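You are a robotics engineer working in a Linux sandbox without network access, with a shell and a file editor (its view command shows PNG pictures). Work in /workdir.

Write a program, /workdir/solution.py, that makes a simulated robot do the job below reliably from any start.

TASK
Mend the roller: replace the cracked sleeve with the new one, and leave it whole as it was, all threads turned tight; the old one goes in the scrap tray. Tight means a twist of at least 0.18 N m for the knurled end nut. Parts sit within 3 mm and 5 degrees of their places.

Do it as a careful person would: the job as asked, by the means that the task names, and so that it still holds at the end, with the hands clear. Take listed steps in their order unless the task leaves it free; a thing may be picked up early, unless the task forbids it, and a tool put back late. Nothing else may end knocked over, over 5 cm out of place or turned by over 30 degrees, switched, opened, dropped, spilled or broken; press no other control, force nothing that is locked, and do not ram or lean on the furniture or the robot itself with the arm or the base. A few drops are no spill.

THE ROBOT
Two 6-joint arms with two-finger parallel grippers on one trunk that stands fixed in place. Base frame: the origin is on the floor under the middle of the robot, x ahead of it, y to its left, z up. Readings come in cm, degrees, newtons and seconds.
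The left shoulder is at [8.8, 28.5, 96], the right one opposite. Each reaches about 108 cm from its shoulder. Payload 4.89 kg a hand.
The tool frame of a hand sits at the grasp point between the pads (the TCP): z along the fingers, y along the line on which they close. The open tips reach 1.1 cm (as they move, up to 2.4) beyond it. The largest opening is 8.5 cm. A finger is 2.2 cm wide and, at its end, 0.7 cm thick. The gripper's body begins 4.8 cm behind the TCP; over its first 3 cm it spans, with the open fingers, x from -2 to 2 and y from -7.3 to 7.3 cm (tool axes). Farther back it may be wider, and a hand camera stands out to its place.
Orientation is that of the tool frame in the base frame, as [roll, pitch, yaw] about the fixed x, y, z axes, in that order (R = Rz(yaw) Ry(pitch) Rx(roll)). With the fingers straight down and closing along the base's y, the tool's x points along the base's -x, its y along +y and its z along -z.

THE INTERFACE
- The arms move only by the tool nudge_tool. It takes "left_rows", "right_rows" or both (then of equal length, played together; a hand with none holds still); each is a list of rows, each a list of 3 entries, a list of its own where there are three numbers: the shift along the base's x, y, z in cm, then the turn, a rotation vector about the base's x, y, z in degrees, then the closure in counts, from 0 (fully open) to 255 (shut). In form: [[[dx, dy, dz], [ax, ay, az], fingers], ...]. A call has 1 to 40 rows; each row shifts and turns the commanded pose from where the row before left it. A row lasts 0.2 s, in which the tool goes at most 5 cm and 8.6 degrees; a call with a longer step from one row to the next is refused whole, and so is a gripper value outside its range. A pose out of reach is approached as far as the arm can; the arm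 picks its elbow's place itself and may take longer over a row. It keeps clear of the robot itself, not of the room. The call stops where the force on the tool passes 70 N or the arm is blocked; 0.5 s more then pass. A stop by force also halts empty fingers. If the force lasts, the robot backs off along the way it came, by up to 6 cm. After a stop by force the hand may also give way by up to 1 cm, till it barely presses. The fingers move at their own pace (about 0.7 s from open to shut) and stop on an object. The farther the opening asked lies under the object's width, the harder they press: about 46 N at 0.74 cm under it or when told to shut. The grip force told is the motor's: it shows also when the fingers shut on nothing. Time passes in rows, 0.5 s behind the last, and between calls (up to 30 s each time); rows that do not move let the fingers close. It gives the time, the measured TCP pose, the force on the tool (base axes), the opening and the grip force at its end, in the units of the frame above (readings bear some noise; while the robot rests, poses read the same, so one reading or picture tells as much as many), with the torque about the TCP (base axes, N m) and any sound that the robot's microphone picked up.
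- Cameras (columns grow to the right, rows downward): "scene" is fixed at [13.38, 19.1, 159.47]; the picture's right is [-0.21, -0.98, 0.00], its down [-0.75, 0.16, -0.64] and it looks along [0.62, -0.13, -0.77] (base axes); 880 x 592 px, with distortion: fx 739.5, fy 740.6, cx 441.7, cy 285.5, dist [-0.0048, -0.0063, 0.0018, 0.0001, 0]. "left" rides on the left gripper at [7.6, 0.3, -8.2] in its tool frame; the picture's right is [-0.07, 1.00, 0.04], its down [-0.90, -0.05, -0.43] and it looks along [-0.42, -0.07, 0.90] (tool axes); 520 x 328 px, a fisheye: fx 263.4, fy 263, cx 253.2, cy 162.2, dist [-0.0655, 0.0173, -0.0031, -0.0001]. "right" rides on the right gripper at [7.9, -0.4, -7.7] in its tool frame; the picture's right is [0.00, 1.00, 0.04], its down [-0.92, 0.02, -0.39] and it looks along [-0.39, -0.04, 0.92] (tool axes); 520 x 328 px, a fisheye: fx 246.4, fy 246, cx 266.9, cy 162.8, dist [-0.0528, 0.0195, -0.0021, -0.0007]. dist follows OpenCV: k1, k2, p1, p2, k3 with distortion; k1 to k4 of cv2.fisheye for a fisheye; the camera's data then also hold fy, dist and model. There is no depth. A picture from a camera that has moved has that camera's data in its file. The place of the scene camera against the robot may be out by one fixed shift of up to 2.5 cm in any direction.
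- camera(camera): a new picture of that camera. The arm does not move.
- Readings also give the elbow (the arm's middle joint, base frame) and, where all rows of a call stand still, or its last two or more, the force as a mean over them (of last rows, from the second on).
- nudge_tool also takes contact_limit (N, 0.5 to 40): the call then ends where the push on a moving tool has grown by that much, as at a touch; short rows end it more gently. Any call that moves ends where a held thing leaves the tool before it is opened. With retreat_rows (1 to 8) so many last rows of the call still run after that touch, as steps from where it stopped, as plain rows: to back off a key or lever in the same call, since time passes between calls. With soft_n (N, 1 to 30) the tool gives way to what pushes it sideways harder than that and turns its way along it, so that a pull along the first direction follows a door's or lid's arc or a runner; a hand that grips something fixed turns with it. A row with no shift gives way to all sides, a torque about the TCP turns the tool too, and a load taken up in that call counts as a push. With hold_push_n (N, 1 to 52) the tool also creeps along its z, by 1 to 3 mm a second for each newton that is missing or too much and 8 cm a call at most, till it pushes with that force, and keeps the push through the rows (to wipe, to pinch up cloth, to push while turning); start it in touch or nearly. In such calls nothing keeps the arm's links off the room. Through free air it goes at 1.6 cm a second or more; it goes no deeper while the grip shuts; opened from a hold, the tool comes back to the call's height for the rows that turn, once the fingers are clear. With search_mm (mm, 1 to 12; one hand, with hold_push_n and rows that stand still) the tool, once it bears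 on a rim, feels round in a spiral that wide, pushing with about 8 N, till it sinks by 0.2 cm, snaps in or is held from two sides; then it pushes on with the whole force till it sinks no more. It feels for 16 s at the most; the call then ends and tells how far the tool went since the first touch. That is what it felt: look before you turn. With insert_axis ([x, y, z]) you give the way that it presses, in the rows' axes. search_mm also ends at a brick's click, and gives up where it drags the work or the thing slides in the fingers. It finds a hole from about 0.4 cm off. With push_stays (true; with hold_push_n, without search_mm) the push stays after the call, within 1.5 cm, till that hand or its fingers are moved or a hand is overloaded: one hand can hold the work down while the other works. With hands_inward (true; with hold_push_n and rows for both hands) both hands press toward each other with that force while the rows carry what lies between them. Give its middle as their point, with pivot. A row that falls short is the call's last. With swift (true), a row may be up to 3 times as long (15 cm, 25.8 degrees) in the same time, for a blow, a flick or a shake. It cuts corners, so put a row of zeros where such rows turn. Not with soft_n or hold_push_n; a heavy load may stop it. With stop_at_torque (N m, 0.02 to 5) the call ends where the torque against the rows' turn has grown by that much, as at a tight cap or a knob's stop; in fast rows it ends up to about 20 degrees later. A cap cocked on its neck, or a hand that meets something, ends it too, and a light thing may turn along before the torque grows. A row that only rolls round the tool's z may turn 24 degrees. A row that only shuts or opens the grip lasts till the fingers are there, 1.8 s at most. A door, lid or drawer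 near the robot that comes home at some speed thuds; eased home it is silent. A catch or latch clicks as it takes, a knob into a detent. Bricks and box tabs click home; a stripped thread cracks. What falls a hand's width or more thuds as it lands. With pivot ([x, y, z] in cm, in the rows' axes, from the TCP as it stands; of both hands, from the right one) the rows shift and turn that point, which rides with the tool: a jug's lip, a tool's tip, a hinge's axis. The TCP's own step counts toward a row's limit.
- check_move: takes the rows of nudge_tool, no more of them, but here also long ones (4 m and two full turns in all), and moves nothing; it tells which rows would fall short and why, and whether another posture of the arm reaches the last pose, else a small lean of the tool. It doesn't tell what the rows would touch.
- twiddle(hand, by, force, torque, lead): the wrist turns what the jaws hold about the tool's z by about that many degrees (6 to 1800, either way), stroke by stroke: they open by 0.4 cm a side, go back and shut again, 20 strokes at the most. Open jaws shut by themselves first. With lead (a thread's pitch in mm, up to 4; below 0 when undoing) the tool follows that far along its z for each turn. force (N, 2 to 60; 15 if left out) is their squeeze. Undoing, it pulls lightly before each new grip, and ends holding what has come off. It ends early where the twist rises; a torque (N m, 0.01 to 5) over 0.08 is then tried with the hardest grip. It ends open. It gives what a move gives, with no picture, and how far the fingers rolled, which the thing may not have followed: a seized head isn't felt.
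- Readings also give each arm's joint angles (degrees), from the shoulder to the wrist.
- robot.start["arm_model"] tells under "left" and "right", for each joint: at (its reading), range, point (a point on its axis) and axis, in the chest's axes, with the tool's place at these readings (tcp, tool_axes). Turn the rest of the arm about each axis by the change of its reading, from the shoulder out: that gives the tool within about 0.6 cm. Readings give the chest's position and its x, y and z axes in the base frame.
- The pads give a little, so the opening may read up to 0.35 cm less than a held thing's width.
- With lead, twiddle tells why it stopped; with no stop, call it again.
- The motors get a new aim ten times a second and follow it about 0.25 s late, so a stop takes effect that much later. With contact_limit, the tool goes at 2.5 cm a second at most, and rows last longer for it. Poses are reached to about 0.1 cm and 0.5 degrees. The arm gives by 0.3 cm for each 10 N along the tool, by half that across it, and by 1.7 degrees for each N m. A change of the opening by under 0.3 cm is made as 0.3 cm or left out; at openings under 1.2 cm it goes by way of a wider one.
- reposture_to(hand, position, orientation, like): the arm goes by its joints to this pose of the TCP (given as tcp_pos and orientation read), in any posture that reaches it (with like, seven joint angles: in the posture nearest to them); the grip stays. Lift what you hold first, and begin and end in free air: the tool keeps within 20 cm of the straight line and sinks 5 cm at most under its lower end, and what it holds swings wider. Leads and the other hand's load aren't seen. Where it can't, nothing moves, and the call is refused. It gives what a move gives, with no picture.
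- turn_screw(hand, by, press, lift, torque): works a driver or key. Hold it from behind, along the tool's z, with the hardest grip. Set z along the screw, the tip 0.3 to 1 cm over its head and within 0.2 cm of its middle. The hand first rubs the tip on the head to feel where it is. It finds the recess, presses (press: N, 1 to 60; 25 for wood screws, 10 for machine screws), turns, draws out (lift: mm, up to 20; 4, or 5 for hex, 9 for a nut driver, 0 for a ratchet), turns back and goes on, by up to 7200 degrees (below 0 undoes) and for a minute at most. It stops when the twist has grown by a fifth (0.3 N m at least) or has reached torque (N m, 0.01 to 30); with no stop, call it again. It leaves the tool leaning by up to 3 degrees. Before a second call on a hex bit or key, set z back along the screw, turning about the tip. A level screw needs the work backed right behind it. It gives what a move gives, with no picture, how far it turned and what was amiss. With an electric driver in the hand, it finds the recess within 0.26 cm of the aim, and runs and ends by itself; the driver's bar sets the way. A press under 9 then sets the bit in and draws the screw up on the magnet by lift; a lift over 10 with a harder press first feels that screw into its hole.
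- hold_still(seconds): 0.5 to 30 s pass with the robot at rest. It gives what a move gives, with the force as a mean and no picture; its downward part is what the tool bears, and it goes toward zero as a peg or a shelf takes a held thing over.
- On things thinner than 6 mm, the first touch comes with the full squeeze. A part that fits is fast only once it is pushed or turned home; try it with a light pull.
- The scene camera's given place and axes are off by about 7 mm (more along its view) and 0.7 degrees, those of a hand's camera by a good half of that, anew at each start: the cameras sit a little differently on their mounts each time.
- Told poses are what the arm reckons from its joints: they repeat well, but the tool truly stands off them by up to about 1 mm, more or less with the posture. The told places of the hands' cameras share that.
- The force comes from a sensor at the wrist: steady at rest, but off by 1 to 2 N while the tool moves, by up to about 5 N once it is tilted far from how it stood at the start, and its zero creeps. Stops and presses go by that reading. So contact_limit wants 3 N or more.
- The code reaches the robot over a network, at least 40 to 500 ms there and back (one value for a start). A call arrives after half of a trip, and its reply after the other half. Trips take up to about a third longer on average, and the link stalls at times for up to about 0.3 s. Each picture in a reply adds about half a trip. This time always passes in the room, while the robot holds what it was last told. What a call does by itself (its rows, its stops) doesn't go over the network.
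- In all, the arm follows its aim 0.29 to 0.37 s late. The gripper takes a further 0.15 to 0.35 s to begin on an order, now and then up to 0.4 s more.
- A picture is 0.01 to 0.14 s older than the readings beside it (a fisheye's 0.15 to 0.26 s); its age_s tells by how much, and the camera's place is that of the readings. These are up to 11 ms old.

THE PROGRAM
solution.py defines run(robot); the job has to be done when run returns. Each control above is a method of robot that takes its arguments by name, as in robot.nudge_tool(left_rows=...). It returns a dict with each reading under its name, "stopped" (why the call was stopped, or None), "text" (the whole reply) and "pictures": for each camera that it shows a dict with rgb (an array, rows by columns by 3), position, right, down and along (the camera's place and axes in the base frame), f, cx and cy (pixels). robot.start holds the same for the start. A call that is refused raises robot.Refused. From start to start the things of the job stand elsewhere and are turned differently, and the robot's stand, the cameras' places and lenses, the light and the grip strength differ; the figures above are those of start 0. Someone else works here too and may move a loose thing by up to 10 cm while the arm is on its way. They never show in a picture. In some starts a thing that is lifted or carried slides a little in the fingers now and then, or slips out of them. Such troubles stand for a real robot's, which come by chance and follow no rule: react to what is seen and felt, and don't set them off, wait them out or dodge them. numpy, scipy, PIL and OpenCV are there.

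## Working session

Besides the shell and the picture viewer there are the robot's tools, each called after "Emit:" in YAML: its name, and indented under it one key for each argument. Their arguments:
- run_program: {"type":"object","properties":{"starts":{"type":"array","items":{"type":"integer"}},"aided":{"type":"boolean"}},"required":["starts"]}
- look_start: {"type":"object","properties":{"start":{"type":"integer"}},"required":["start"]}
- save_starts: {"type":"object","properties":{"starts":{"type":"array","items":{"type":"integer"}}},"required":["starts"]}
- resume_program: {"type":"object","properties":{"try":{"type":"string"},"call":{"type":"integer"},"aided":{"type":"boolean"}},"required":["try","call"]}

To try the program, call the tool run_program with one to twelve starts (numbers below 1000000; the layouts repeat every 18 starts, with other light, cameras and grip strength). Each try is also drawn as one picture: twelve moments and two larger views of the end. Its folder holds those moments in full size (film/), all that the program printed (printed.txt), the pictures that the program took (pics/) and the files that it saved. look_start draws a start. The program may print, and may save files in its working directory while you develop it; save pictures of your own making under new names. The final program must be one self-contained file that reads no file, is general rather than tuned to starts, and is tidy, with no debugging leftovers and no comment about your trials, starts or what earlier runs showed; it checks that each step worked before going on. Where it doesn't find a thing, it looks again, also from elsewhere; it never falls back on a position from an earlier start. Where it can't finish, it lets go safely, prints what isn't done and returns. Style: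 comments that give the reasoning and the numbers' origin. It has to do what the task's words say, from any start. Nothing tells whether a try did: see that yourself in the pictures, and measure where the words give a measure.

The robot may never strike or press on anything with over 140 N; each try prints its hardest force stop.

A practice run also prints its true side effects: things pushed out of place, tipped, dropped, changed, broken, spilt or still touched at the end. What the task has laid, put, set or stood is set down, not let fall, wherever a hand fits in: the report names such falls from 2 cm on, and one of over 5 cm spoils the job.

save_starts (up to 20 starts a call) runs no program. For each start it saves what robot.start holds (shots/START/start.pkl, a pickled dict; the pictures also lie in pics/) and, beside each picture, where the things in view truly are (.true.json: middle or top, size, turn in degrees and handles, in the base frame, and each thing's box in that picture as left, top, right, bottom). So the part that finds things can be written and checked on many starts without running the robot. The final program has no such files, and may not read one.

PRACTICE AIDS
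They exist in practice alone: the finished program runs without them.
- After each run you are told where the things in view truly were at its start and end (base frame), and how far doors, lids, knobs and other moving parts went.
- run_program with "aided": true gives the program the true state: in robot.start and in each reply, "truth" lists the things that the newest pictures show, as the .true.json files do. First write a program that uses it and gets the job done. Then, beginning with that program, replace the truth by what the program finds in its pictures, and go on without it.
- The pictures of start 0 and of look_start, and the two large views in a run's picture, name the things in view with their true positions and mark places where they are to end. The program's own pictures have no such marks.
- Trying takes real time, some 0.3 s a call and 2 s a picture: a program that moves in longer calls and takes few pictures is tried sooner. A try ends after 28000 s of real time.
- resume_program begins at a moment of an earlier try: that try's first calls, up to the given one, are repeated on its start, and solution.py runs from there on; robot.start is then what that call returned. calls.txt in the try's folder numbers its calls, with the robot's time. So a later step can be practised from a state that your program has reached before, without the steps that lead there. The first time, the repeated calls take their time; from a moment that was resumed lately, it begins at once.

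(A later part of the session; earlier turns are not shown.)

```bash
cd /workdir && cat src/45_room.py src/47_measure.py src/50_hand.py
```

```text
# --------------------------------------------------------------------------- the table and what stands on it

MAP_RADIUS, MAP_STEP = 45.0, 0.3
PLATE_HEIGHT, TRAY_FLOOR = 0.5, 0.4


def table_view(picture, grid, bodies):
    """The picture laid onto a level grid, and where that is hidden neither by the hand nor by the bodies."""
    mask = picture.open_view.copy()
    for body in bodies:
        mask[cv2.dilate(body.silhouette(picture), np.ones((7, 7), np.uint8)) > 0] = 0
    pixels = picture.project(grid)
    return sample(picture.smooth, pixels) + 10, sample(mask, pixels) > 0.99


def bare_table(pictures, foot, bodies):
    """Grid points of bare table, each with its distance to the nearest thing and to the table's edge."""
    grid = level_grid(foot, MAP_RADIUS, MAP_STEP)
    distance = np.linalg.norm(grid - foot, axis=-1)
    ring = (distance > 7.5) & (distance < 11)  # just outside the stand's 9 cm plate there is table
    votes, seen = np.zeros(distance.shape), np.zeros(distance.shape)
    for picture in pictures:
        colour, shown = table_view(picture, grid, bodies)
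        if (shown & ring).sum() > 100:
            ratio = np.log(colour / np.median(colour[shown & ring], 0))
            votes += shown & (np.ptp(ratio, axis=-1) < 0.09) & (abs(ratio.mean(-1)) < 0.4)
            seen += shown
    bare = ndimage.binary_opening((seen >= 2) & (votes >= 0.6 * seen), iterations=3)
    labels, _ = ndimage.label(bare)
    bare = labels == np.bincount(labels[ring & bare], minlength=2)[1:].argmax() + 1
    if not bare.any():
        raise Trouble("no bare table is seen round the stand")
    top = cv2.fillConvexPoly(np.zeros(bare.shape, np.uint8), cv2.convexHull(np.argwhere(bare)[:, ::-1]), 1)
    every_cm = np.zeros(bare.shape, bool)
    every_cm[::4, ::4] = bare[::4, ::4]
    return (grid[every_cm], *(ndimage.distance_transform_edt(m)[every_cm] * MAP_STEP for m in (bare, top)))


def stand_plate(pictures, foot):
    """Points on the blue plate of the stand."""
    grid = level_grid(foot + PLATE_HEIGHT * UP, 7, 0.5)
    return grid[sum(sample(p.colours["blue"], p.project(grid)) for p in pictures) > 0.4 * len(pictures)]


def standing_things(cloud, foot, bodies):
    """Points that outline whatever else rises from the table near the roller, above all the leaflet."""
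    height, distance = cloud[:, 2] - foot[2], np.linalg.norm((cloud - foot)[:, :2], axis=1)
    keep = (height > 1.2) & (height < 50) & (distance < 65)
    for body in bodies:
        keep &= np.linalg.norm((cloud - body.centre)[:, :2], axis=1) > 7
    cloud = cloud[keep]
    if len(cloud) < 20:
        return np.zeros((0, 3))
    # False matches lie alone; true spots are found again by several pairs of pictures.
    cloud = cloud[cKDTree(cloud).query(cloud, 5)[0][:, -1] < 2.0]
    # The leaflet has spots only where it is printed, so its whole board (up to 45 by 30 cm) is filled in
    # on the steep plane with the most spots. Width that was not seen may lie at either end.
    high = cloud[cloud[:, 2] > foot[2] + 3.5]
    if len(high) < 20:
        return cloud
    trios = high[np.random.default_rng(0).integers(len(high), size=(600, 3))]
    normals = unit(np.cross(trios[:, 1] - trios[:, 0], trios[:, 2] - trios[:, 0]))
    on_plane = abs(normals @ high.T - np.sum(normals * trios[:, 0], 1, keepdims=True)) < 0.7
    board = high[on_plane[np.argmax(on_plane.sum(1) * (abs(abs(normals[:, 2]) - 0.45) < 0.3))]]
    middle = board.mean(0)
    normal = np.linalg.svd(board - middle, full_matrices=False)[2][2]
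    along = unit(np.cross(UP, normal))
    slope = np.cross(normal, along)
    ends = np.percentile((board - middle) @ along, (0.5, 99.5))
    ends += np.clip(42 - np.ptp(ends), 3, 12) * np.array([-1, 1])
    rises = (np.linspace(0, 30, 21) + foot[2] - middle[2]) / slope[2]
    filled = middle + np.linspace(*ends, 31)[:, None, None] * along + rises[:, None] * slope
    return np.concatenate([cloud, filled.reshape(-1, 3)])


def find_tray(pictures, near, radius):
    """The middle of the red tray on the table and the points of its rim, or None."""
    middle, score = spot(pictures, TRAY_PATTERN, near, radius, 1.2)
    if score < 0.3:
        return None
    # Half way up its 3 cm wall, the near foot and the far rim stand out equally far in any view.
    grid = level_grid(middle + 1.5 * UP, 13, MAP_STEP)
    red, seen = np.zeros(grid.shape[:2]), np.zeros(grid.shape[:2])
    for picture in pictures:
        pixels = picture.project(grid)
        red += sample(picture.colours["red"], pixels) * picture.shows(pixels)
        seen += picture.shows(pixels)
    labels, count = ndimage.label(ndimage.binary_opening(red > 0.55 * np.maximum(seen, 1)))
    if not count:
        return None
    points = grid[labels == np.bincount(labels.ravel())[1:].argmax() + 1]
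    corners = np.c_[cv2.boxPoints(cv2.minAreaRect(points[:, :2].astype(np.float32))), np.full(4, near[2] + 3)]
    rim = np.linspace(corners, np.roll(corners, 1, 0), 12, endpoint=False).reshape(-1, 3)
    return at_height(corners.mean(0), near[2]), rim


def changed_places(before, after, foot, bodies):
    """Places on the table where pictures taken from the same poses differ, the plainest first."""
    grid = level_grid(foot + 0.8 * UP, MAP_RADIUS, MAP_STEP)
    changes = []
    for pair in zip(before, after):
        (old, old_shown), (new, new_shown) = (table_view(picture, grid, bodies) for picture in pair)
        shown = old_shown & new_shown
        new = new * np.median(old[shown] / new[shown], 0)
        # A colour that was there within a cell's width is no change: edges do not repeat exactly.
        excess = np.maximum(new / ndimage.maximum_filter(old, (3, 3, 1)), ndimage.minimum_filter(old, (3, 3, 1)) / new)
        change = ndimage.gaussian_filter(ramp(excess.max(-1), 1.08, 1.3) * shown, 0.7 / MAP_STEP)
        changes.append(np.where(shown, change, np.nan))
    seen = np.isfinite(changes).sum(0)
    score = np.exp(np.nansum(np.log(np.array(changes) + 0.01), 0) / np.maximum(seen, 1)) * np.minimum(seen, 2) / 2
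    peaks = (score == ndimage.maximum_filter(score, round(4 / MAP_STEP))) & (score > 0.04)
    return list(grid[peaks][np.argsort(-score[peaks])] - 0.8 * UP)


# --------------------------------------------------------------------------- measuring parts

PART_COLOURS = {"old sleeve": "wood", "new sleeve": "blue", "handle": "wood", "collar": "brass", "nut": "black"}


def slide_to_edges(pictures, body, radius, others=()):
    """The body, shifted level by up to `radius` cm to where its outline has the most contrast."""
    shifts = level_grid(np.zeros(3), radius, 0.07).reshape(-1, 1, 3)  # 0.07 cm is about a pixel
    score = np.zeros(len(shifts))
    for picture in pictures:
        points, normals = visible_outline(picture, body, others)
        if len(points):
            drift = picture.project(body.centre + shifts) - picture.project(body.centre)
            score += np.sqrt(ramp(contrast(picture, picture.project(points) + drift, normals), 2, 40)).sum(1)
    return body.moved(shifts[score.argmax(), 0])


def find_again(picture, body, others, radius=1.2):
    """A part that should lie as known and within `radius` cm of its known place; None if it does not."""
    near = slide_to_edges([picture], body, radius, others)
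    fit = fit_outlines([picture], lambda v: [near.moved(v)], (0.3, 0.3, 0.004), others, (4, 2, 2))
    debug("find_again", body.name, fit.bodies[0], fit.support)
    return fit.bodies[0] if fit.support > 0.45 else None


def measure_roller(picture, bodies, others=()):
    """The roller's bodies as they stand now: the spindle has play in its socket, and each part on the spindle."""
    pivot = bodies[0].at(0)

    def build(v):
        turn = np.array([v[2], v[3], 0])
        moved = [b.moved(np.r_[v[:2], 0] + np.cross(turn, b.centre - pivot), turn) for b in bodies[1:]]
        return moved[:2] + [b.moved(np.r_[v[4 + 2 * k:6 + 2 * k], 0]) for k, b in enumerate(moved[2:])]

    spread = [0.02] * 2 + [0.002] * 2 + [0.02] * 2 * (len(bodies) - 3)
    fit = fit_outlines([picture], build, spread, others, (4, 2, 2))
    debug("roller", bodies[-1].name, fit.bodies[-1], fit.support, fit.values[:2], fit.values[2:4] * 22, fit.values[4:])
    return fit


def measure_held(picture, body):
    """A held part as it sits in the fingers now. Flat pads let it slide in their plane and swing about y."""
    axes = picture.tool[1]
    fit = fit_outlines([picture], lambda v: [body.moved(axes @ v[:3], v[3] * axes[:, 1])],
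                       (0.05, 0.02, 0.05, 0.02), (), (5, 3, 2))
    debug("held", body.name, fit.bodies[0], fit.support, fit.values[:3], np.degrees(fit.values[3]))
    return fit


# --------------------------------------------------------------------------- moving a hand

TOUCH = 4.0  # N: the least contact limit that stays clear of the sensor's error of 1 to 2 N
SPARE_OPENING = 1.8  # cm by which the fingers stand wider than a part that they go over


class Trouble(Exception):
    """A step did not work; the message says what was seen or felt."""


def between(a, b, step, turn_step):
    """Evenly spaced poses after a up to b, as arrays (points, azimuths, leans)."""
    turn = np.hypot(b.az - a.az, b.lean - a.lean)
    count = int(max(1, np.ceil(np.linalg.norm(b.point - a.point) / step), np.ceil(turn / turn_step)))
    t = np.arange(1, count + 1) / count
    return a.point + t[:, None] * (b.point - a.point), a.az + t * (b.az - a.az), a.lean + t * (b.lean - a.lean)


class Hand:
    """One arm with its gripper and camera. It keeps the commanded pose, from which all rows count."""

    def __init__(self, robot, side):
        self.robot, self.side = robot, side
        self.shape = ArmShape(robot.start, side)
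        self.reply = robot.start
        self.mount = np.zeros(6)
        self.calibrated = False
        self.closure = self.counts(self.opening)
        self.held = None  # the held part, as a Body in the tool frame
        self.pose = Pose(self.point, 0.0, 0.0)
        self.adopt_measured()

    @staticmethod
    def counts(opening):
        return int(np.clip(round(255 * (1 - opening / FULL_OPENING)), 0, 255))

    def reading(self, name):
        return np.array(self.reply[f"{self.side}_{name}"], float)

    @property
    def point(self):
        return self.reading("tcp_pos")

    @property
    def axes(self):
        return Rotation.from_euler("xyz", self.reading("orientation"), degrees=True).as_matrix()

    @property
    def opening(self):
        return float(self.reading("gripper_width"))

    def plane(self, point, az=0.0, lean=0.0):
        """The azimuth of the arm's plane, where the wrist's roll is in the middle of its range."""
        return float(self.shape.solve(point, np.float64(az), np.float64(lean))["plane"])

    def adopt_measured(self):
        """Count from the measured pose, after a call that has moved the commanded one by itself."""
        self.commanded_axes = axes = self.axes
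        az = azimuth(axes[:, 1]) - 90
        lean = np.degrees(np.arctan2(axes[:, 2] @ heading(az), -axes[2, 2]))
        plane = self.plane(self.point, az, lean)
        self.pose = Pose(self.point, plane + wrap(az - plane), lean)

    def play(self, rows, **options):
        self.reply = self.robot.nudge_tool(**{f"{self.side}_rows": rows}, **options)
        return self.reply["stopped"]

    def move(self, *targets, step=4.0, **options):
        """Go through the poses in straight legs, `step` cm a row. Returns why it stopped early, or None."""
        # A row may turn by 8.6 degrees; a plain roll of the wrist, on the spot or along a thread, may be swift.
        rolls = (len(targets) == 1 and max(abs(self.pose.lean), abs(targets[0].lean)) < 1.5
                 and np.linalg.norm(targets[0].point - self.pose.point) < 0.3 and abs(targets[0].az - self.pose.az) > 20)
        turn_step, options = (23.0, {"swift": True, **options}) if rolls else (8.0, options)
        legs = [between(a, b, step, turn_step) for a, b in zip((self.pose, *targets), targets)]
        path = [Pose(*row) for leg in legs for row in zip(*leg)]
        for first in range(0, len(path), 40):
            poses = [self.pose, *path[first:first + 40]]
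            axes = [self.commanded_axes, *(tool_axes(p.az, p.lean) for p in poses[1:])]
            rows = [[(b.point - a.point).tolist(),
                     Rotation.from_matrix(after @ before.T).as_rotvec(degrees=True).tolist(), self.closure]
                    for a, b, before, after in zip(poses, poses[1:], axes, axes[1:])]
            stopped = self.play(rows, **options)
            self.pose, self.commanded_axes = poses[-1], axes[-1]
            if stopped and "row's line" in stopped and len(targets) == 1 and poses[0][1:] == poses[-1][1:]:
                line = unit(poses[-1].point - poses[0].point)
                self.pose = shifted(poses[0], line * (line @ (self.point - poses[0].point)))
            elif stopped or np.linalg.norm(self.point - self.pose.point) > 0.6:
                self.adopt_measured()
            self.check_hold()
            if stopped:
                return stopped
        return None

    def lower(self, z, speed=1.0):
        """Go straight down to the height z at `speed` cm/s, or until a touch. True if it touched."""
        return bool(self.move(self.pose._replace(point=at_height(self.pose.point, z)),
                              step=0.2 * speed, contact_limit=TOUCH))

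    def set_opening(self, opening):
        self.closure, self.held = self.counts(opening), None
        self.play([[[0, 0, 0], [0, 0, 0], self.closure]])

    def grasp(self, body, width):
        """Shut the fingers on a part, and check by the opening that it is this part."""
        self.set_opening(0)
        # The pads give by up to 0.35 cm.
        if not -0.5 < self.opening - width < 0.3:
            found = self.opening
            self.set_opening(max(width, found) + SPARE_OPENING)
            raise Trouble(f"the fingers shut to {found:.1f} cm where the {body.name} is {width:.1f} cm wide")
        self.note_held(body.moved(self.axes[:, 1] * (self.axes[:, 1] @ (self.point - body.centre))))

    def note_held(self, body):
        self.held = body._replace(centre=(body.centre - self.point) @ self.axes, axis=body.axis @ self.axes)

    @property
    def load(self):
        """The held part where it is now."""
        return self.held._replace(centre=self.point + self.axes @ self.held.centre, axis=self.axes @ self.held.axis)

    def check_hold(self):
        # No part is under 0.8 cm thick in any direction.
        if self.held and (self.opening < 0.4 or "left the tool" in (self.reply["stopped"] or "")):
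            name, self.held = self.held.name, None
            raise Trouble(f"the {name} left the fingers")

    def twiddle(self, **arguments):
        self.reply = self.robot.twiddle(hand=self.side, **arguments)
        self.adopt_measured()
        self.closure = 255 if self.reading("grasp_force") > 5 else self.counts(self.opening)
        return self.reply["stopped"] or ""

    def look(self):
        time.sleep(0.25)  # a picture is up to 0.26 s old, and the arm has to be at rest in it
        self.reply = {**self.reply, **self.robot.camera(camera=self.side)}
        picture = Picture(self.reply["pictures"][self.side], (self.point, self.axes, self.opening))
        picture.remount(self.mount)
        return picture
```

```bash
cd /workdir && cat src/60_bench.py src/70_job.py; cat dev/build.sh dev/rec.py dev/main_dev.py dev/lib.py
```

```text
# --------------------------------------------------------------------------- planning

# For an upright part: how high over its foot the fingers' lowest corner goes, and its width there.
# The corner stays just above whatever is under the part; the flange is taken by its hub.
GRIPS = {"nut": (0.25, 2.6), "handle": (0.9, 2.55), "collar": (0.15, 2.0), "flange": (0.63, 2.2),
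         "old sleeve": (4.7, 5.0), "new sleeve": (4.7, 5.0)}
# From the palm to the fingertips there are 7.2 cm, but the spindle stands 7.5 cm out of the flange's disc
# and 8 cm out of the sleeve. With these leans it passes beside the gripper's body.
SPINDLE_LEANS = {"nut": 0.0, "handle": 0.0, "collar": 0.0, "flange": 25.0, "old sleeve": 45.0, "new sleeve": 45.0}
ANY_ROLL = np.arange(-165.0, 166.0, 15.0)
LEAST_CLEARANCE = 0.3


def upright_grip(body, lean):
    """The part in the tool frame when it is gripped standing, with its axis through the pads' low corner."""
    low, width = np.array(GRIPS[body.name]) * body.size
    x = FINGER_HALF_WIDTH * np.clip(lean / 40, -1, 1)
    axis = UP @ tool_axes(0.0, lean)
    crossing = low + (FINGER_HALF_WIDTH - abs(x)) * abs(axis[0])
    return body._replace(centre=np.array([x, 0, tip_reach(width)]) + (body.length / 2 - crossing) * axis, axis=axis)


def fallen_grip(body, az, lean):
    """The part in the tool frame when it is gripped as it lies, by its widest place, as deep as the table lets."""
    height, depth = {"flange": (0.25, 0.45), "collar": (0.45, 0.45), "nut": (0.8, 0.5), "handle": (2.6, 1.0)}.get(
        body.name, (6.2, 1.4))
    x, sine, cosine = 0.25 * np.clip(lean / 30, -1, 1), abs(np.sin(np.radians(lean))), np.cos(np.radians(lean))
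    room = body.at(height)[2] - body.rings()[..., 2].min() - 0.15
    depth = min(depth, (room - (FINGER_HALF_WIDTH - abs(x)) * sine) / cosine)
    axes = tool_axes(az, lean)
    centre = np.array([x, 0, tip_reach(2 * body.radius) - depth]) + (body.centre - body.at(height)) @ axes
    return body._replace(centre=centre, axis=body.axis @ axes)


def upright_lean(held):
    """The lean at which a held part stands upright."""
    return np.degrees(np.arctan2(-held.axis[0], -held.axis[2]))


def pose_with(held, centre, az, lean):
    """The pose that has the held part's middle at `centre`."""
    return Pose(centre - tool_axes(az, lean) @ held.centre, az, lean)


def hang(held, lean, width):
    """How far the lowest point of a held part, or of the fingers, is under the part's middle."""
    up = UP @ tool_axes(0.0, lean)
    corner = tip_reach(width) * up[2] - FINGER_HALF_WIDTH * abs(up[0])
    return held.centre @ up - min((held.rings() @ up).min(), corner)


class Bench:
    """What is known of the table, and which poses and paths keep an arm clear of it."""

    def __init__(self, foot, size):
        self.foot, self.size = foot, size  # the spindle's axis on the table top, and the roller's size factor
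        self.stack = ["old sleeve", "flange", "collar", "handle", "nut"]
        self.loose = {}  # name: Body, for the parts that are off the spindle and not in a hand
        self.fixed = self.tray_rim = np.zeros((0, 3))
        self.tray = self.table = None

    @property
    def roller(self):
        return roller_bodies(self.foot, self.size, self.stack)

    @property
    def tip_z(self):
        return self.foot[2] + TIP_HEIGHT * self.size

    def seated(self, name):
        return Body.standing(name, self.foot + UP * self.size * SEATS[name], self.size)

    def clearance(self, hand, points, az, lean, opening, at=None, held=None):
        """For arrays of poses, the arm's least distance to anything; -100 out of reach.

        `at` names what the fingers work on and so may be near: "roller" or a loose part.
        """
        centres, radii, posture = hand.shape.spheres(points, az, lean, opening)
        if held:
            heights = np.linspace(-0.35, 0.35, 3)[:, None] * held.length
            local = np.einsum("nij,kj->nki", posture["axes"], held.centre + heights * held.axis)
            centres = np.concatenate([centres, points[:, None] + local], 1)
            radii = np.r_[radii, [held.radius + 0.3] * 3]
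        things = np.concatenate([self.fixed, self.tray_rim, *(b.surface() for b in self.loose.values() if b.name != at)])
        gaps = cKDTree(np.concatenate([b.surface() for b in self.roller])).query(centres, distance_upper_bound=10)[0]
        if at == "roller":
            gaps[:, :9] = np.inf
        if len(things):
            gaps = np.minimum(gaps, cKDTree(things).query(centres, distance_upper_bound=10)[0])
        gaps[:, 4:48] = np.minimum(gaps[:, 4:48], centres[:, 4:48, 2] - self.foot[2])
        reached = (posture["spare"] > 0) & (abs(posture["roll"]) < 171)  # the last joint ends at 175 degrees
        return np.where(reached, np.minimum((gaps - radii).min(1), 4.0), -100.0)

    def best_pose(self, hand, held, centres, lean, rise, at=None, azimuths=None, costs=0.0, next_lean=None):
        """The clearest pose that has the part `held` at one of `centres`, free for `rise` cm above; or None.

        With next_lean, the hand must also fit there with that lean, to take the part again.
        """
        centres = np.atleast_2d(centres)
        planes = np.array([hand.plane(centre) for centre in centres])[:, None]
        rolls = ANY_ROLL + 0 * planes if azimuths is None else wrap(np.array(azimuths) - planes)
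        az = (planes + rolls).ravel()
        points = np.repeat(centres, rolls.shape[1], 0) - tool_axes(az, lean + 0 * az) @ held.centre
        trials = [(points + UP * up, lean) for up in np.linspace(0, rise, 2 + int(rise / 8))]
        if next_lean is not None:
            trials.append((points + UP, next_lean))
        opening = min(2 * held.radius + SPARE_OPENING, FULL_OPENING)
        gaps = self.clearance(hand, np.concatenate([t[0] for t in trials]), np.tile(az, len(trials)),
                              np.repeat([t[1] for t in trials], len(az)), opening, at).reshape(len(trials), -1).min(0)
        posture = hand.shape.solve(points, az, lean + 0 * az)
        score = (np.minimum(gaps, 2.5) + np.minimum(posture["spare"], 4) / 4 - abs(posture["roll"]) / 120
                 - np.repeat(costs + np.zeros(len(centres)), rolls.shape[1]))
        best = np.argmax(np.where(gaps >= LEAST_CLEARANCE, score, -np.inf))
        if gaps[best] < LEAST_CLEARANCE:
            return None
        return Pose(points[best], posture["plane"][best] + wrap(az[best] - posture["plane"][best]), lean)

    def parking_spots(self, hand, name):
        """Free places on the table where this hand can take a part from above, with their costs."""
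        points, to_things, to_edge = self.table
        distance = np.linalg.norm(points - self.foot, axis=1)
        others = np.concatenate([self.tray_rim, *(b.surface() for b in self.loose.values() if b.name != name)])
        free = (to_things > 3.5) & (to_edge > 6) & (distance < 32) & (cKDTree(others[:, :2]).query(points[:, :2])[0] > 6)
        # Near the roller, but far from the edge: a part that falls bounces and rolls.
        points, costs = points[free], (0.06 * distance - 0.08 * np.minimum(to_edge, 22))[free]
        planes = hand.shape.solve(points, 0 * costs, 0 * costs)["plane"]
        fits = np.min([self.clearance(hand, points + 2.5 * UP + shift, planes, 0 * costs, 5.0, name)
                       for shift in (0, 2 * heading(planes))], 0) > 1.5
        order = np.flatnonzero(fits)[np.argsort(costs[fits])]
        order = np.r_[order[:60:4], order[60::16]]
        return points[order], costs[order]

    def route(self, hand, goal, at=None):
        """Poses that lead to the goal: straight if that is clear, else over the lowest level that is."""
        start = hand.pose
        routes = [[goal]]
        top = max(start.point[2], goal.point[2])
        for z in [top, *(z for z in self.foot[2] + np.array([16, 24, 30, 35, 41]) if z > top)]:
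            a, b = (pose._replace(point=at_height(pose.point, z)) for pose in (start, goal))
            routes.append([a, b, goal])
            # Half way the hand may point straight down and be nearer the shoulder, where it turns freely.
            middle = (a.point + b.point) / 2
            inward = unit((hand.shape.base - middle) * (1, 1, 0))
            routes += [[a, Pose(middle + pull * inward, (a.az + b.az) / 2, 0.0), b, goal] for pull in (0, 12, 24)]
        worst = []
        for poses in routes:
            legs = [between(a, b, 1.0, 5.0) for a, b in zip([start, start, *poses], [start, *poses])]
            gaps = self.clearance(hand, *(np.concatenate(c) for c in zip(*legs)), hand.opening, at, hand.held)
            worst.append(gaps.min())
            if worst[-1] >= max(min(1.5, gaps[0] - 0.2, gaps[-1] - 0.2), -1.5):
                return poses
        if max(worst) < LEAST_CLEARANCE:
            raise Trouble(f"the {hand.side} arm has no clear path to {goal.point.round(1)}")
        return routes[int(np.argmax(worst))]


# --------------------------------------------------------------------------- the job

TABLE_GUESS = 73.0  # only to aim the first looks; the height is then measured
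PITCH = 0.125  # cm a turn: the spindle's end is 8 mm thick, an M8 thread
STROKE = 330.0  # degrees of the wrist's 350


class Job:
    def __init__(self, robot):
        self.robot = robot
        self.hands = [Hand(robot, "right"), Hand(robot, "left")]
        self.bench = None
        self.overview_poses, self.overview = [], []

    # ---- getting about

    @staticmethod
    def rest_pose(hand):
        """In front of its own shoulder, 20 cm over the tallest thing on the table."""
        return Pose(hand.shape.base + (32, 0, 24), 0.0, 0.0)

    def travel(self, hand, goal, at=None):
        """Go to a pose through free air, after the other hand has made way."""
        for other in self.hands:
            if other is not hand and np.linalg.norm(other.point - self.rest_pose(other).point) > 1:
                other.move(*self.bench.route(other, self.rest_pose(other)))
        poses = [hand.pose]
        for pose in self.bench.route(hand, goal, at):
            if np.linalg.norm(pose.point - poses[-1].point) > 0.01 or not np.allclose(pose[1:], poses[-1][1:]):
                poses.append(pose)
        stopped = hand.move(*poses[1:], step=3.0 if hand.held else 4.0) if poses[1:] else None
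        if stopped or np.linalg.norm(hand.point - goal.point) > 0.6:
            raise Trouble(f"the {hand.side} hand did not get to {goal.point.round(1)}: {stopped or 'it fell short'}")

    # ---- looking round

    def find_roller(self):
        """Bring the hand that reaches it over the roller, and return the roller's rough foot."""
        pictures = [Picture(self.robot.start["pictures"]["scene"])]
        foot, _ = spot(pictures, ROLLER_PATTERN, np.array([70, 0, TABLE_GUESS]), 45)
        # The right arm comes from the table's open side; the left one has the leaflet beside its wrist.
        if self.hands[0].shape.solve(foot + 33 * UP, np.float64(0), np.float64(0))["spare"] < 4:
            self.hands.reverse()
        hand, other = self.hands
        other.move(self.rest_pose(other))
        az = hand.plane(foot)
        hand.move(Pose(foot + 35 * UP - 4 * heading(az), az, 0.0))
        foot, score = spot([hand.look()], ROLLER_PATTERN, foot, 15, 0.4)
        return foot

    def survey_poses(self, hand):
        """Views of the roller from all sides, leaning ones among them, over the height of anything near it."""
        foot, poses = self.bench.foot, []
        plane = hand.plane(foot)
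        for back, height, roll, lean in [(6, 29, 60, 30), (6, 29, 0, 35), (6, 29, -60, 30), (0, 28.5, -120, 0),
                                         (0, 28.5, 0, 0), (0, 28.5, 120, 0),
                                         (0, 34, 144, 0), (0, 34, 72, 0), (0, 34, 0, 0), (0, 34, -72, 0), (0, 34, -144, 0)]:
            pose = Pose(foot + height * UP - back * heading(plane + roll), np.float64(plane + roll), np.float64(lean))
            while hand.shape.solve(*pose)["spare"] < 0.5 and np.linalg.norm((pose.point - foot)[:2]) < 25:
                pose = shifted(pose, -heading(plane))
            poses.append(pose)
        return poses

    def calibrate(self, hand, pictures, top_z=None):
        """Fit the camera's mount together with the roller's foot and size; top_z is the nut's top as touched."""
        bench, matches = self.bench, Matches(pictures)
        mount = matches.best_mount()

        def build(v):
            matches.remount(mount + v[4:])
            return roller_bodies(bench.foot + v[:3], bench.size + v[3], bench.stack)

        def extra(v):
            # A touch is good to 0.03 cm; split in many small residuals it outweighs the edges' common bias.
            touched = 0 if top_z is None else bench.foot[2] + v[2] + ROLLER_HEIGHT * (bench.size + v[3]) - top_z
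            return np.r_[matches.meet()[1], np.full(4000, 2.0 * touched)]

        fit = fit_outlines(pictures, build, [1, 1, 1, 0.05, *MOUNT_SPREAD], extra=extra,
                           reaches=(12, 10, 8, 5, 3, 2) if top_z is None else (4, 3, 2))
        if fit.support < 0.55:
            raise Trouble("the roller's outline is not recognised in the hand camera")
        hand.mount, hand.calibrated = mount + fit.values[4:], True
        debug("calibrated", "nut", fit.bodies[-1], fit.support, bench.foot + fit.values[:3], bench.size + fit.values[3], hand.mount[:3], top_z)
        return bench.foot + fit.values[:3], bench.size + fit.values[3], matches.cloud()

    def survey(self):
        """Measure the roller, and map the new sleeve, the tray, the leaflet and the free table."""
        self.bench = bench = Bench(self.find_roller(), 1.0)
        hand, pictures = self.hands[0], []
        poses = self.survey_poses(hand)
        for pose in poses:
            hand.move(pose)
            pictures.append(hand.look())
        self.overview_poses, self.overview = poses[-5:], pictures[-5:]
        bench.foot, bench.size, _ = self.calibrate(hand, pictures)
        # Pictures alone leave the camera's offset along the tool open by 2 mm, so the nut's top is touched.
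        top = bench.foot + UP * (ROLLER_HEIGHT * bench.size + tip_reach(0))
        hand.closure = 255
        hand.move(hand.pose._replace(point=top + 1.2 * UP), step=1.5)
        if not hand.lower(top[2] - 0.8, 0.6):
            raise Trouble("the fingertips do not feel the nut where the pictures show it")
        top_z = hand.point[2] - tip_reach(0)
        hand.move(shifted(hand.pose, 2 * UP))
        bench.foot, bench.size, cloud = self.calibrate(hand, pictures, top_z)

        foot, score = spot(pictures, SLEEVE_PATTERN, bench.foot, 40)
        foot, _ = spot(pictures, SLEEVE_PATTERN, foot, 1.5, 0.2)
        bench.loose["new sleeve"] = Body.standing("new sleeve", foot, bench.size)
        bodies = [*bench.roller, bench.loose["new sleeve"]]
        bench.table = bare_table(pictures, bench.foot, bodies)
        bench.fixed = np.concatenate([standing_things(cloud, bench.foot, bodies), stand_plate(pictures, bench.foot)])
        bench.tray, bench.tray_rim = find_tray(pictures, bench.foot, 45)

    # ---- at the spindle

    def spindle_pose(self, hand, held, centre, lean):
        """A pose with the part at `centre` on the spindle, from which it can go up and off; or None."""
        rise = self.bench.tip_z + 3.5 - centre[2] + held.length / 2
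        return self.bench.best_pose(hand, held, centre, lean, rise, "roller")

    def take_off(self, name, hand):
        """Grip the top part of the stack and draw it straight up until it is 2 cm over the tip."""
        bench, lean = self.bench, SPINDLE_LEANS[name]
        body = bench.seated(name)
        held, width = upright_grip(body, lean), GRIPS[name][1] * bench.size
        pose = self.spindle_pose(hand, held, body.centre, lean)
        if name == "nut":
            pose = pose._replace(az=hand.plane(body.centre) - STROKE / 2)
        hand.closure = hand.counts(width + SPARE_OPENING + 1)
        self.travel(hand, pose._replace(point=at_height(pose.point, bench.tip_z + 5)))
        body = measure_roller(hand.look(), bench.roller).bodies[-1]
        pose = pose_with(held, body.centre, pose.az, lean)
        hand.move(shifted(pose, 1.5 * UP), step=1.5)
        if hand.lower(pose.point[2], 1.5):
            if hand.point[2] > pose.point[2] + 0.3:
                raise Trouble(f"the hand met something on its way down to the {name}")
            hand.move(shifted(hand.pose, 0.1 * UP))
        if name == "nut":
            self.undo_nut(hand, body)
        else:
            hand.grasp(body, width)
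        measure_held(hand.look(), hand.load)
        rise = bench.tip_z + 2 - hand.load.at(0)[2]
        if hand.move(shifted(hand.pose, rise * UP), step=0.5, contact_limit=12):
            raise Trouble(f"the {name} sticks on the spindle")
        bench.stack.remove(name)
        picture = hand.look()
        measure_held(picture, hand.load)
        measure_roller(picture, bench.roller, [hand.load])

    def stroke(self, hand, degrees, **options):
        """Turn the gripped nut, following its thread; positive undoes it."""
        goal = Pose(hand.pose.point + UP * PITCH * degrees / 360, hand.pose.az + degrees, 0.0)
        return hand.move(goal, **options)

    def undo_nut(self, hand, body):
        """Unscrew the nut, and end holding it."""
        width = GRIPS["nut"][1] * body.size
        # The thread is about six turns long. Full swings of the wrist run it off in a third of twiddle's time.
        for _ in range(7):
            hand.grasp(body, width)
            held = hand.held
            if self.stroke(hand, STROKE):
                raise Trouble(f"the nut does not turn: {hand.reply['stopped']}")
            body = hand.load
            hand.set_opening(width + 1.0)
            hand.move(hand.pose._replace(az=hand.pose.az - STROKE))
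            debug("stroke", "nut", hand.look() and body)
        for _ in range(4):
            if "come off" in hand.twiddle(by=-720, force=30, lead=-10 * PITCH):
                hand.held = held
                return
        raise Trouble("the nut does not come off its thread")

    def put_on(self, hand):
        """Thread the held part onto the spindle and lower it until it rests."""
        bench, name = self.bench, hand.held.name
        seat = bench.seated(name)
        pose = self.spindle_pose(hand, hand.held, seat.centre, upright_lean(hand.held))
        self.travel(hand, shifted(pose, UP * (bench.tip_z + 3 - seat.at(0)[2])))
        picture = hand.look()
        measure_held(picture, hand.load)
        shaft = measure_roller(picture, bench.roller, [hand.load]).bodies[1]
        tip = shaft.centre + shaft.axis * shaft.length / 2
        on_tip = pose_with(hand.held, tip + UP * seat.length / 2, pose.az, pose.lean)
        seat_z = pose.point[2]
        depth = 0.3 if name == "nut" else 1.9
        for k, offset in enumerate([np.zeros(3), *(0.12 * heading(np.arange(6) * 60.0)), *(0.27 * heading(np.arange(8) * 45.0))]):
            hand.move(shifted(on_tip, offset + 0.4 * UP), step=1.0)
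            hand.lower(on_tip.point[2] - 2.2)
            debug("peck", name, hand.look() and hand.load, k, on_tip.point[2] - hand.point[2])
            if hand.point[2] < on_tip.point[2] - depth:
                break
        else:
            raise Trouble(f"the {name} does not go onto the spindle")
        if name != "nut":
            hand.lower(seat_z + 0.6, 2.5)
            hand.lower(seat_z - 0.4)
            debug("seat", name, hand.look() and hand.load, hand.point[2] - seat_z)
            hand.set_opening(hand.opening + SPARE_OPENING)
        else:
            self.do_up_nut(hand, seat_z)
        bench.stack.append(name)
        hand.move(hand.pose._replace(point=at_height(hand.pose.point, bench.tip_z + 5)), step=2.0)
        measure_roller(hand.look(), bench.roller)

    def do_up_nut(self, hand, seat_z):
        width = GRIPS["nut"][1] * self.bench.size
        plane = hand.plane(hand.point)
        for _ in range(5):
            self.stroke(hand, plane - STROKE / 2 - hand.pose.az, stop_at_torque=0.15)
            body = hand.load
            hand.set_opening(width + 1.0)
            hand.move(hand.pose._replace(az=plane + STROKE / 2))
            debug("stroke", "nut", hand.look() and body, hand.point[2] - seat_z)
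            hand.grasp(body, width)
        hand.held = None
        for _ in range(4):
            stopped = hand.twiddle(by=1800, force=20, lead=10 * PITCH, torque=0.26)
            debug("twiddle", "nut", None, stopped, hand.reply["text"].split("chest axes")[1][50:], hand.point[2] - seat_z)
            if stopped:
                break

    # ---- on the table

    def parking_pose(self, hand, held, lean, next_lean=None):
        spots, costs = self.bench.parking_spots(self.hands[0], held.name)
        centres = spots + UP * hang(held, lean, 2 * held.radius)
        return self.bench.best_pose(hand, held, centres, lean, 9, held.name, None, costs, next_lean) if len(spots) else None

    def set_down(self, hand, pose):
        """Lower the held part until it bears, about at the pose; let go, rise, and see where it stands."""
        self.travel(hand, shifted(pose, 1.8 * UP))
        if not hand.lower(pose.point[2] - 1.2):
            raise Trouble(f"the {hand.held.name} met nothing where it was to be set down")
        body = hand.load
        measure_held(hand.look(), body)
        debug("down", body.name, body, hand.point[2] - pose.point[2])
        hand.set_opening(2 * body.radius + SPARE_OPENING)
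        floor = pose.point[2] + (tool_axes(pose.az, pose.lean) @ ((body.centre - hand.point) @ hand.axes))[2]
        body = body._replace(centre=at_height(body.centre, floor), axis=UP)
        self.bench.loose[body.name] = body
        hand.move(self.over(body, hand.pose), step=1.5)
        self.bench.loose[body.name] = find_again(hand.look(), body, self.bench.roller) or body

    @staticmethod
    def over(body, pose):
        """The pose raised until the fingertips (2.5 cm under the TCP at most) are 1.5 cm over the part."""
        return pose._replace(point=at_height(pose.point, body.rings()[..., 2].max() + 4))

    def pick_up(self, hand, body, held, pose, width):
        """Take a loose part, looking at it from just above first: it may have been moved."""
        hand.closure = hand.counts(2 * body.radius + SPARE_OPENING)
        self.travel(hand, self.over(body, pose))
        seen = find_again(hand.look(), body, self.bench.roller)
        if seen is None:
            raise Trouble(f"the {body.name} is not where it was")
        pose = shifted(pose, seen.centre - body.centre)
        hand.move(shifted(self.over(seen, pose), -UP))
        if hand.lower(pose.point[2], 2.0):
            if hand.point[2] > pose.point[2] + 0.3:
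                raise Trouble(f"the hand met something on its way down to the {body.name}")
            hand.move(shifted(hand.pose, 0.15 * UP))
        hand.grasp(seen, width)
        del self.bench.loose[body.name]
        measure_held(hand.look(), hand.load)
        hand.move(shifted(hand.pose, 4 * UP), step=1.5)

    def scrap(self, hand):
        bench = self.bench
        lean = hand.pose.lean
        pose = self.tray_pose(hand, hand.held, lean)
        self.travel(hand, shifted(pose, 6 * UP))
        hand.look()
        self.set_down(hand, pose)

    def tray_pose(self, hand, held, lean):
        bench = self.bench
        nearer = np.array([0.0, 1.0, 2.0])
        centres = bench.tray + nearer[:, None] * unit((hand.shape.base - bench.tray) * (1, 1, 0))
        centres = centres + UP * (TRAY_FLOOR + hang(held, lean, 2 * held.radius))
        return bench.best_pose(hand, held, centres, lean, 7, held.name, None, nearer)

    def do(self):
        self.survey()
        bench = self.bench
        for name in ("nut", "handle", "collar", "flange"):
            hand = self.hands[0]
            self.take_off(name, hand)
            self.set_down(hand, self.parking_pose(hand, hand.held, upright_lean(hand.held)))
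        body = bench.seated("old sleeve")
        held = upright_grip(body, 45.0)
        hand = next(h for h in self.hands if self.spindle_pose(h, held, body.centre, 45.0) and self.tray_pose(h, held, 45.0))
        self.take_off("old sleeve", hand)
        self.scrap(hand)
        for name in ("new sleeve", "flange", "collar", "handle", "nut"):
            hand, body, lean = self.hands[0], bench.loose[name], SPINDLE_LEANS[name]
            held = upright_grip(body, lean)
            self.pick_up(hand, body, held, bench.best_pose(hand, held, body.centre, lean, 9, name), GRIPS[name][1] * bench.size)
            self.put_on(hand)
        self.travel(hand, self.rest_pose(hand))
cd /workdir; cat src/*.py dev/rec.py dev/main_dev.py "$@" > solution.py; python3 -m py_compile solution.py; date


# ---- development only: records pictures and calls
import pickle as _pk
np.set_printoptions(precision=2, suppress=True, linewidth=170)
class Rec:
    def __init__(s, robot):
        s._r=robot; s.start=robot.start; s.Refused=robot.Refused; s.shots=[]; s.truth={}; s.tag=''; s.log=open('log.txt','w'); s._t(robot.start); s.last=dict(robot.start); s.n=0
    def _t(s,rep):
        s.fresh=[]
        for x in rep.get('truth') or []: s.truth[x['name']]=x; s.fresh.append(x['name'])
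    def __getattr__(s,name):
        f=getattr(s._r,name)
        def call(**k):
            rep=f(**k); s._t(rep); s.last.update(rep); l=s.last; s.n+=1
            if name=='camera':
                c=k['camera']; pic=dict(rep['pictures'][c]); pic.update(tag=s.tag,cam=c,truth=dict(s.truth),fresh=s.fresh,clock=l['clock'],call=s.n)
                if c!='scene': pic.update(tcp=np.array(l[c+'_tcp_pos']),Rt=Rotation.from_euler('xyz',l[c+'_orientation'],degrees=True).as_matrix(),width=l[c+'_gripper_width'])
                s.shots.append(pic); print(s.n,l['clock'],'camera',c,'shot',len(s.shots)-1,file=s.log)
            else:
                h=k.get('hand') or ('left' if 'left_rows' in k else 'right'); rows=k.get(h+'_rows',[])
                o={a:b for a,b in k.items() if 'rows' not in a and a!='hand'}
                print(s.n,l['clock'],name[:5],h[0],len(rows),np.sum([r[0] for r in rows],0),o or '',l[h+'_tcp_pos'],l[h+'_orientation'],'F',l[h+'_ft_force'],'T',l[h+'_ft_torque'],'w',l[h+'_gripper_width'],l[h+'_grasp_force'],(rep['stopped'] or '')[:110],file=s.log)
            s.log.flush()
            return rep
        return call
    def save(s): _pk.dump(s.shots,open('shots.pkl','wb')); _pk.dump(s.start,open('start.pkl','wb'))
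TRUE_NAMES={'nut':'knurled end nut','handle':'roller handle','collar':'brass collar','flange':'end flange','old sleeve':'cracked sleeve','new sleeve':'new sleeve','shaft':'roller spindle'}
REC=None
def debug(tag,name,body,*rest):
    r=REC; t=r.truth.get(TRUE_NAMES.get(name)); e=''
    if t is not None and body is not None and TRUE_NAMES[name] in r.shots[-1]['fresh']: e=f"err {body.centre-t['centre']} tilt {np.degrees(np.arccos(np.clip(body.axis[2],-1,1))):.0f}/{t['tilt']}"
    if r.shots: r.shots[-1].setdefault('notes',[]).append((tag,name,None if body is None else tuple(body))); r.shots[-1]['tag']=f'{tag} {name}'
    print(f"#{r.n} t{r.last['clock']:.0f} s{len(r.shots)-1} {tag} {name} {e}",*[('%.2f'%x if isinstance(x,(float,np.floating)) else x) for x in rest],file=r.dbg); r.dbg.flush()
_look=Hand.look
def _look2(self):
    p=_look(self); REC.shots[-1].update(mount=self.mount.copy(),load=tuple(self.load) if self.held else None,stack=list(JOB.bench.stack) if JOB.bench else None); return p
Hand.look=_look2
def run(robot):
    global REC,JOB
    REC=robot=Rec(robot); robot.dbg=open('dbg.txt','w'); JOB=job=Job(robot)
    try: job.do()
    except Exception as e:
        import traceback; traceback.print_exc(file=robot.dbg); print('FAILED',repr(e)[:200]); robot.dbg.flush()
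        try: robot.camera(camera='scene'); job.hands[0].look()
        except Exception: pass
    finally:
        robot.save()
        if job.bench: _pk.dump({**{k:v for k,v in vars(job.bench).items() if k!='loose'},'mounts':{h.side:h.mount for h in job.hands}},open('bench.pkl','wb'))
import glob,json,pickle,time
exec(''.join(open(f).read() for f in sorted(glob.glob('/workdir/src/*.py'))))
from mont import mont
np.set_printoptions(precision=2, suppress=True, linewidth=170)
def load_start(i):
    s=pickle.load(open(f'/workdir/shots/{i}/start.pkl','rb')); T={}
    for c in ['scene','left','right']:
        for t in json.load(open(f'/workdir/shots/{i}/pics/000_{c}.true.json'))['things']: T.setdefault(t['name'],t)
    return s,T
def load_shots(run):
    S=pickle.load(open(f'/workdir/runs/{run}/shots.pkl','rb'))
    return [Picture(d,(d['tcp'],d['Rt'],d['width']) if d['cam']!='scene' else None) for d in S]
def overlay(pic,bodies,others=(),centre=None,half=(60,60),zoom=4,flip=True):
    c=pic.project(bodies[-1].centre if centre is None else centre); o=np.round(c-half)
    M=np.array([[zoom,0,-o[0]*zoom],[0,zoom,-o[1]*zoom]],float)
    im=cv2.warpAffine(pic.rgb,M,(int(2*half[0]*zoom),int(2*half[1]*zoom)),flags=cv2.INTER_CUBIC)
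    for k,b in enumerate(bodies):
        pts,_=visible_outline(pic,b,[*bodies[:k],*bodies[k+1:],*others])
        for q in (pic.project(pts)-o)*zoom: cv2.circle(im,tuple(np.round(q).astype(int)),1,(0,255,0),-1)
    return np.ascontiguousarray(im[::-1,::-1]) if flip and pic.fisheye else im
FULL=['old sleeve','flange','collar','handle','nut']
def true_roller(i):
    s,T=load_start(i%18); z0=T['new sleeve']['foot_top_z'][0]
    zs=[z0,T['cracked sleeve']['foot_top_z'][0]]+[T[n]['foot_top_z'][1] for n in ('cracked sleeve','end flange','brass collar','roller handle','knurled end nut','new sleeve')]
    return np.polyfit([0,6.6,14.6,15.9,16.8,21.3,23,8],zs,1)
```

```bash
cd /workdir && bash dev/build.sh
```

```text
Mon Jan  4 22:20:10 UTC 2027
```

Emit:
run_program:
  starts: [0,8,12,15]
  aided: true

```text
start 0: the program ran to its end; ended at 191 s after 101 calls; force stops 0; side effects: rl collar is still touched; picture: runs/006_start0/film.png
truly, at the start (base frame, cm): new sleeve middle [56.5, 15.6, 76.5], turned -116.0 degrees; end flange middle [67.3, 9.4, 87.4], turned -44.0 degrees; brass collar middle [67.3, 9.4, 88.5], turned -44.0 degrees; roller handle middle [67.3, 9.4, 91.1], turned -44.0 degrees; knurled end nut middle [67.3, 9.4, 94.1], turned -44.0 degrees; cracked sleeve middle [67.3, 9.4, 82.9], turned -44.0 degrees; scrap top [87.6, -13.1, 73.1], turned -48.0 degrees; leaflet middle [74.9, 36.5, 86.7], turned -39.0 degrees; roller spindle middle [67.3, 9.4, 83.9], turned -44.0 degrees
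truly, at the end (base frame, cm): new sleeve middle [56.5, 15.6, 76.5], turned -116.0 degrees; end flange middle [67.3, 9.4, 87.4], turned -40.0 degrees; brass collar middle [67.3, 9.4, 97.0], turned -40.0 degrees; roller handle middle [61.8, 25.7, 74.8], turned -26.0 degrees; knurled end nut middle [67.8, 20.8, 73.5], turned -78.0 degrees; cracked sleeve middle [67.3, 9.4, 82.9], turned -40.0 degrees; scrap top [87.6, -13.1, 73.1], turned -48.0 degrees; roller spindle middle [67.3, 9.4, 83.9], turned -40.0 degrees; leaflet middle [74.9, 36.5, 86.7], turned -39.0 degrees; scrap tray middle [87.6, -13.1, 74.3], turned -48.0 degrees
FAILED Trouble('the left arm has no clear path to [85.9  6.4 77. ]')

start 8: the program ran to its end; ended at 296 s after 129 calls; force stops 0; side effects: rl old is still touched; picture: runs/006_start8/film.png
truly, at the start (base frame, cm): new sleeve middle [68.8, 22.6, 76.3], turned -75.0 degrees; end flange middle [79.5, 14.1, 86.7], turned -47.0 degrees; brass collar middle [79.5, 14.1, 87.8], turned -47.0 degrees; roller handle middle [79.5, 14.1, 90.3], turned -47.0 degrees; knurled end nut middle [79.5, 14.1, 93.2], turned -47.0 degrees; cracked sleeve middle [79.5, 14.1, 82.4], turned -47.0 degrees; scrap top [97.1, -6.6, 73.0], turned -62.0 degrees
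truly, at the end (base frame, cm): new sleeve middle [68.8, 22.6, 76.3], turned -75.0 degrees; end flange middle [80.1, 34.0, 73.2], turned -29.0 degrees; brass collar middle [76.5, 26.7, 73.0], turned -35.0 degrees; roller handle middle [89.8, 19.5, 74.7], turned -55.0 degrees; knurled end nut middle [83.8, 24.3, 73.4], turned -83.0 degrees; cracked sleeve middle [79.6, 14.1, 99.0], turned -44.0 degrees; scrap top [97.1, -6.6, 73.0], turned -62.0 degrees; roller spindle middle [79.4, 14.1, 83.3], turned -47.0 degrees; leaflet middle [100.7, 33.7, 85.3], turned -59.0 degrees; scrap tray middle [97.1, -6.6, 74.0], turned -62.0 degrees
FAILED Trouble('the left arm has no clear path to [95.8 -6.5 85.8]')

start 12: the program ran to its end; ended at 302 s after 157 calls; force stops 0; side effects: none; picture: runs/006_start12/film.png
truly, at the start (base frame, cm): new sleeve middle [54.6, -0.2, 76.0], turned 160.0 degrees; end flange middle [57.6, -11.7, 86.8], turned -92.0 degrees; brass collar middle [57.6, -11.7, 87.9], turned -92.0 degrees; roller handle middle [57.6, -11.7, 90.5], turned -92.0 degrees; knurled end nut middle [57.6, -11.7, 93.4], turned -92.0 degrees; cracked sleeve middle [57.6, -11.7, 82.4], turned -92.0 degrees; scrap top [56.2, -39.5, 72.6], turned -73.0 degrees; roller spindle middle [57.6, -11.7, 83.3], turned -92.0 degrees
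truly, at the end (base frame, cm): new sleeve middle [57.6, -11.7, 82.4], turned 149.0 degrees; end flange middle [75.7, -10.5, 72.8], turned -93.0 degrees; brass collar middle [70.2, -2.7, 72.6], turned -85.0 degrees; roller handle middle [64.2, -25.5, 74.3], turned -102.0 degrees; knurled end nut middle [65.4, -18.3, 73.0], turned -144.0 degrees; cracked sleeve middle [56.2, -39.7, 76.4], turned -149.0 degrees; scrap top [56.2, -39.6, 72.6], turned -73.0 degrees; roller spindle middle [57.6, -11.7, 83.3], turned -92.0 degrees; leaflet middle [94.2, -2.7, 85.9], turned -84.0 degrees; scrap tray middle [56.2, -39.6, 73.6], turned -73.0 degrees; grey woodcut piece middle [62.2, -60.1, 73.1], turned 42.0 degrees
FAILED Trouble('the flange is not where it was')

start 15: the program ran to its end; ended at 255 s after 127 calls; force stops 0; side effects: the hand isn't clear of rl old; picture: runs/006_start15/film.png
truly, at the start (base frame, cm): new sleeve middle [58.3, 20.7, 76.1], turned 32.0 degrees; end flange middle [63.0, -3.4, 87.7], turned -90.0 degrees; brass collar middle [63.0, -3.4, 88.9], turned -90.0 degrees; roller handle middle [63.0, -3.4, 91.6], turned -90.0 degrees; knurled end nut middle [63.0, -3.4, 94.8], turned -90.0 degrees; cracked sleeve middle [63.0, -3.4, 82.9], turned -90.0 degrees; scrap top [58.4, -34.2, 72.4], turned -93.0 degrees; roller spindle middle [63.0, -3.4, 83.9], turned -90.0 degrees; scrap tray middle [58.4, -34.2, 73.5], turned -93.0 degrees
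truly, at the end (base frame, cm): new sleeve middle [58.3, 20.7, 76.1], turned 32.0 degrees; end flange middle [76.9, -18.5, 72.7], turned -101.0 degrees; brass collar middle [69.7, -17.3, 72.5], turned -99.0 degrees; roller handle middle [79.2, -6.4, 74.3], turned -92.0 degrees; knurled end nut middle [72.1, -10.0, 72.9], turned -144.0 degrees; cracked sleeve middle [63.1, -3.4, 82.9], turned -86.0 degrees; scrap top [58.4, -34.2, 72.4], turned -93.0 degrees; roller spindle middle [63.0, -3.4, 83.9], turned -87.0 degrees; scrap tray middle [58.4, -34.2, 73.5], turned -93.0 degrees; leaflet middle [98.8, 0.9, 85.5], turned -76.0 degrees
FAILED Trouble('the fingers shut to 4.6 cm where the old sleeve is 5.2 cm wide')
```

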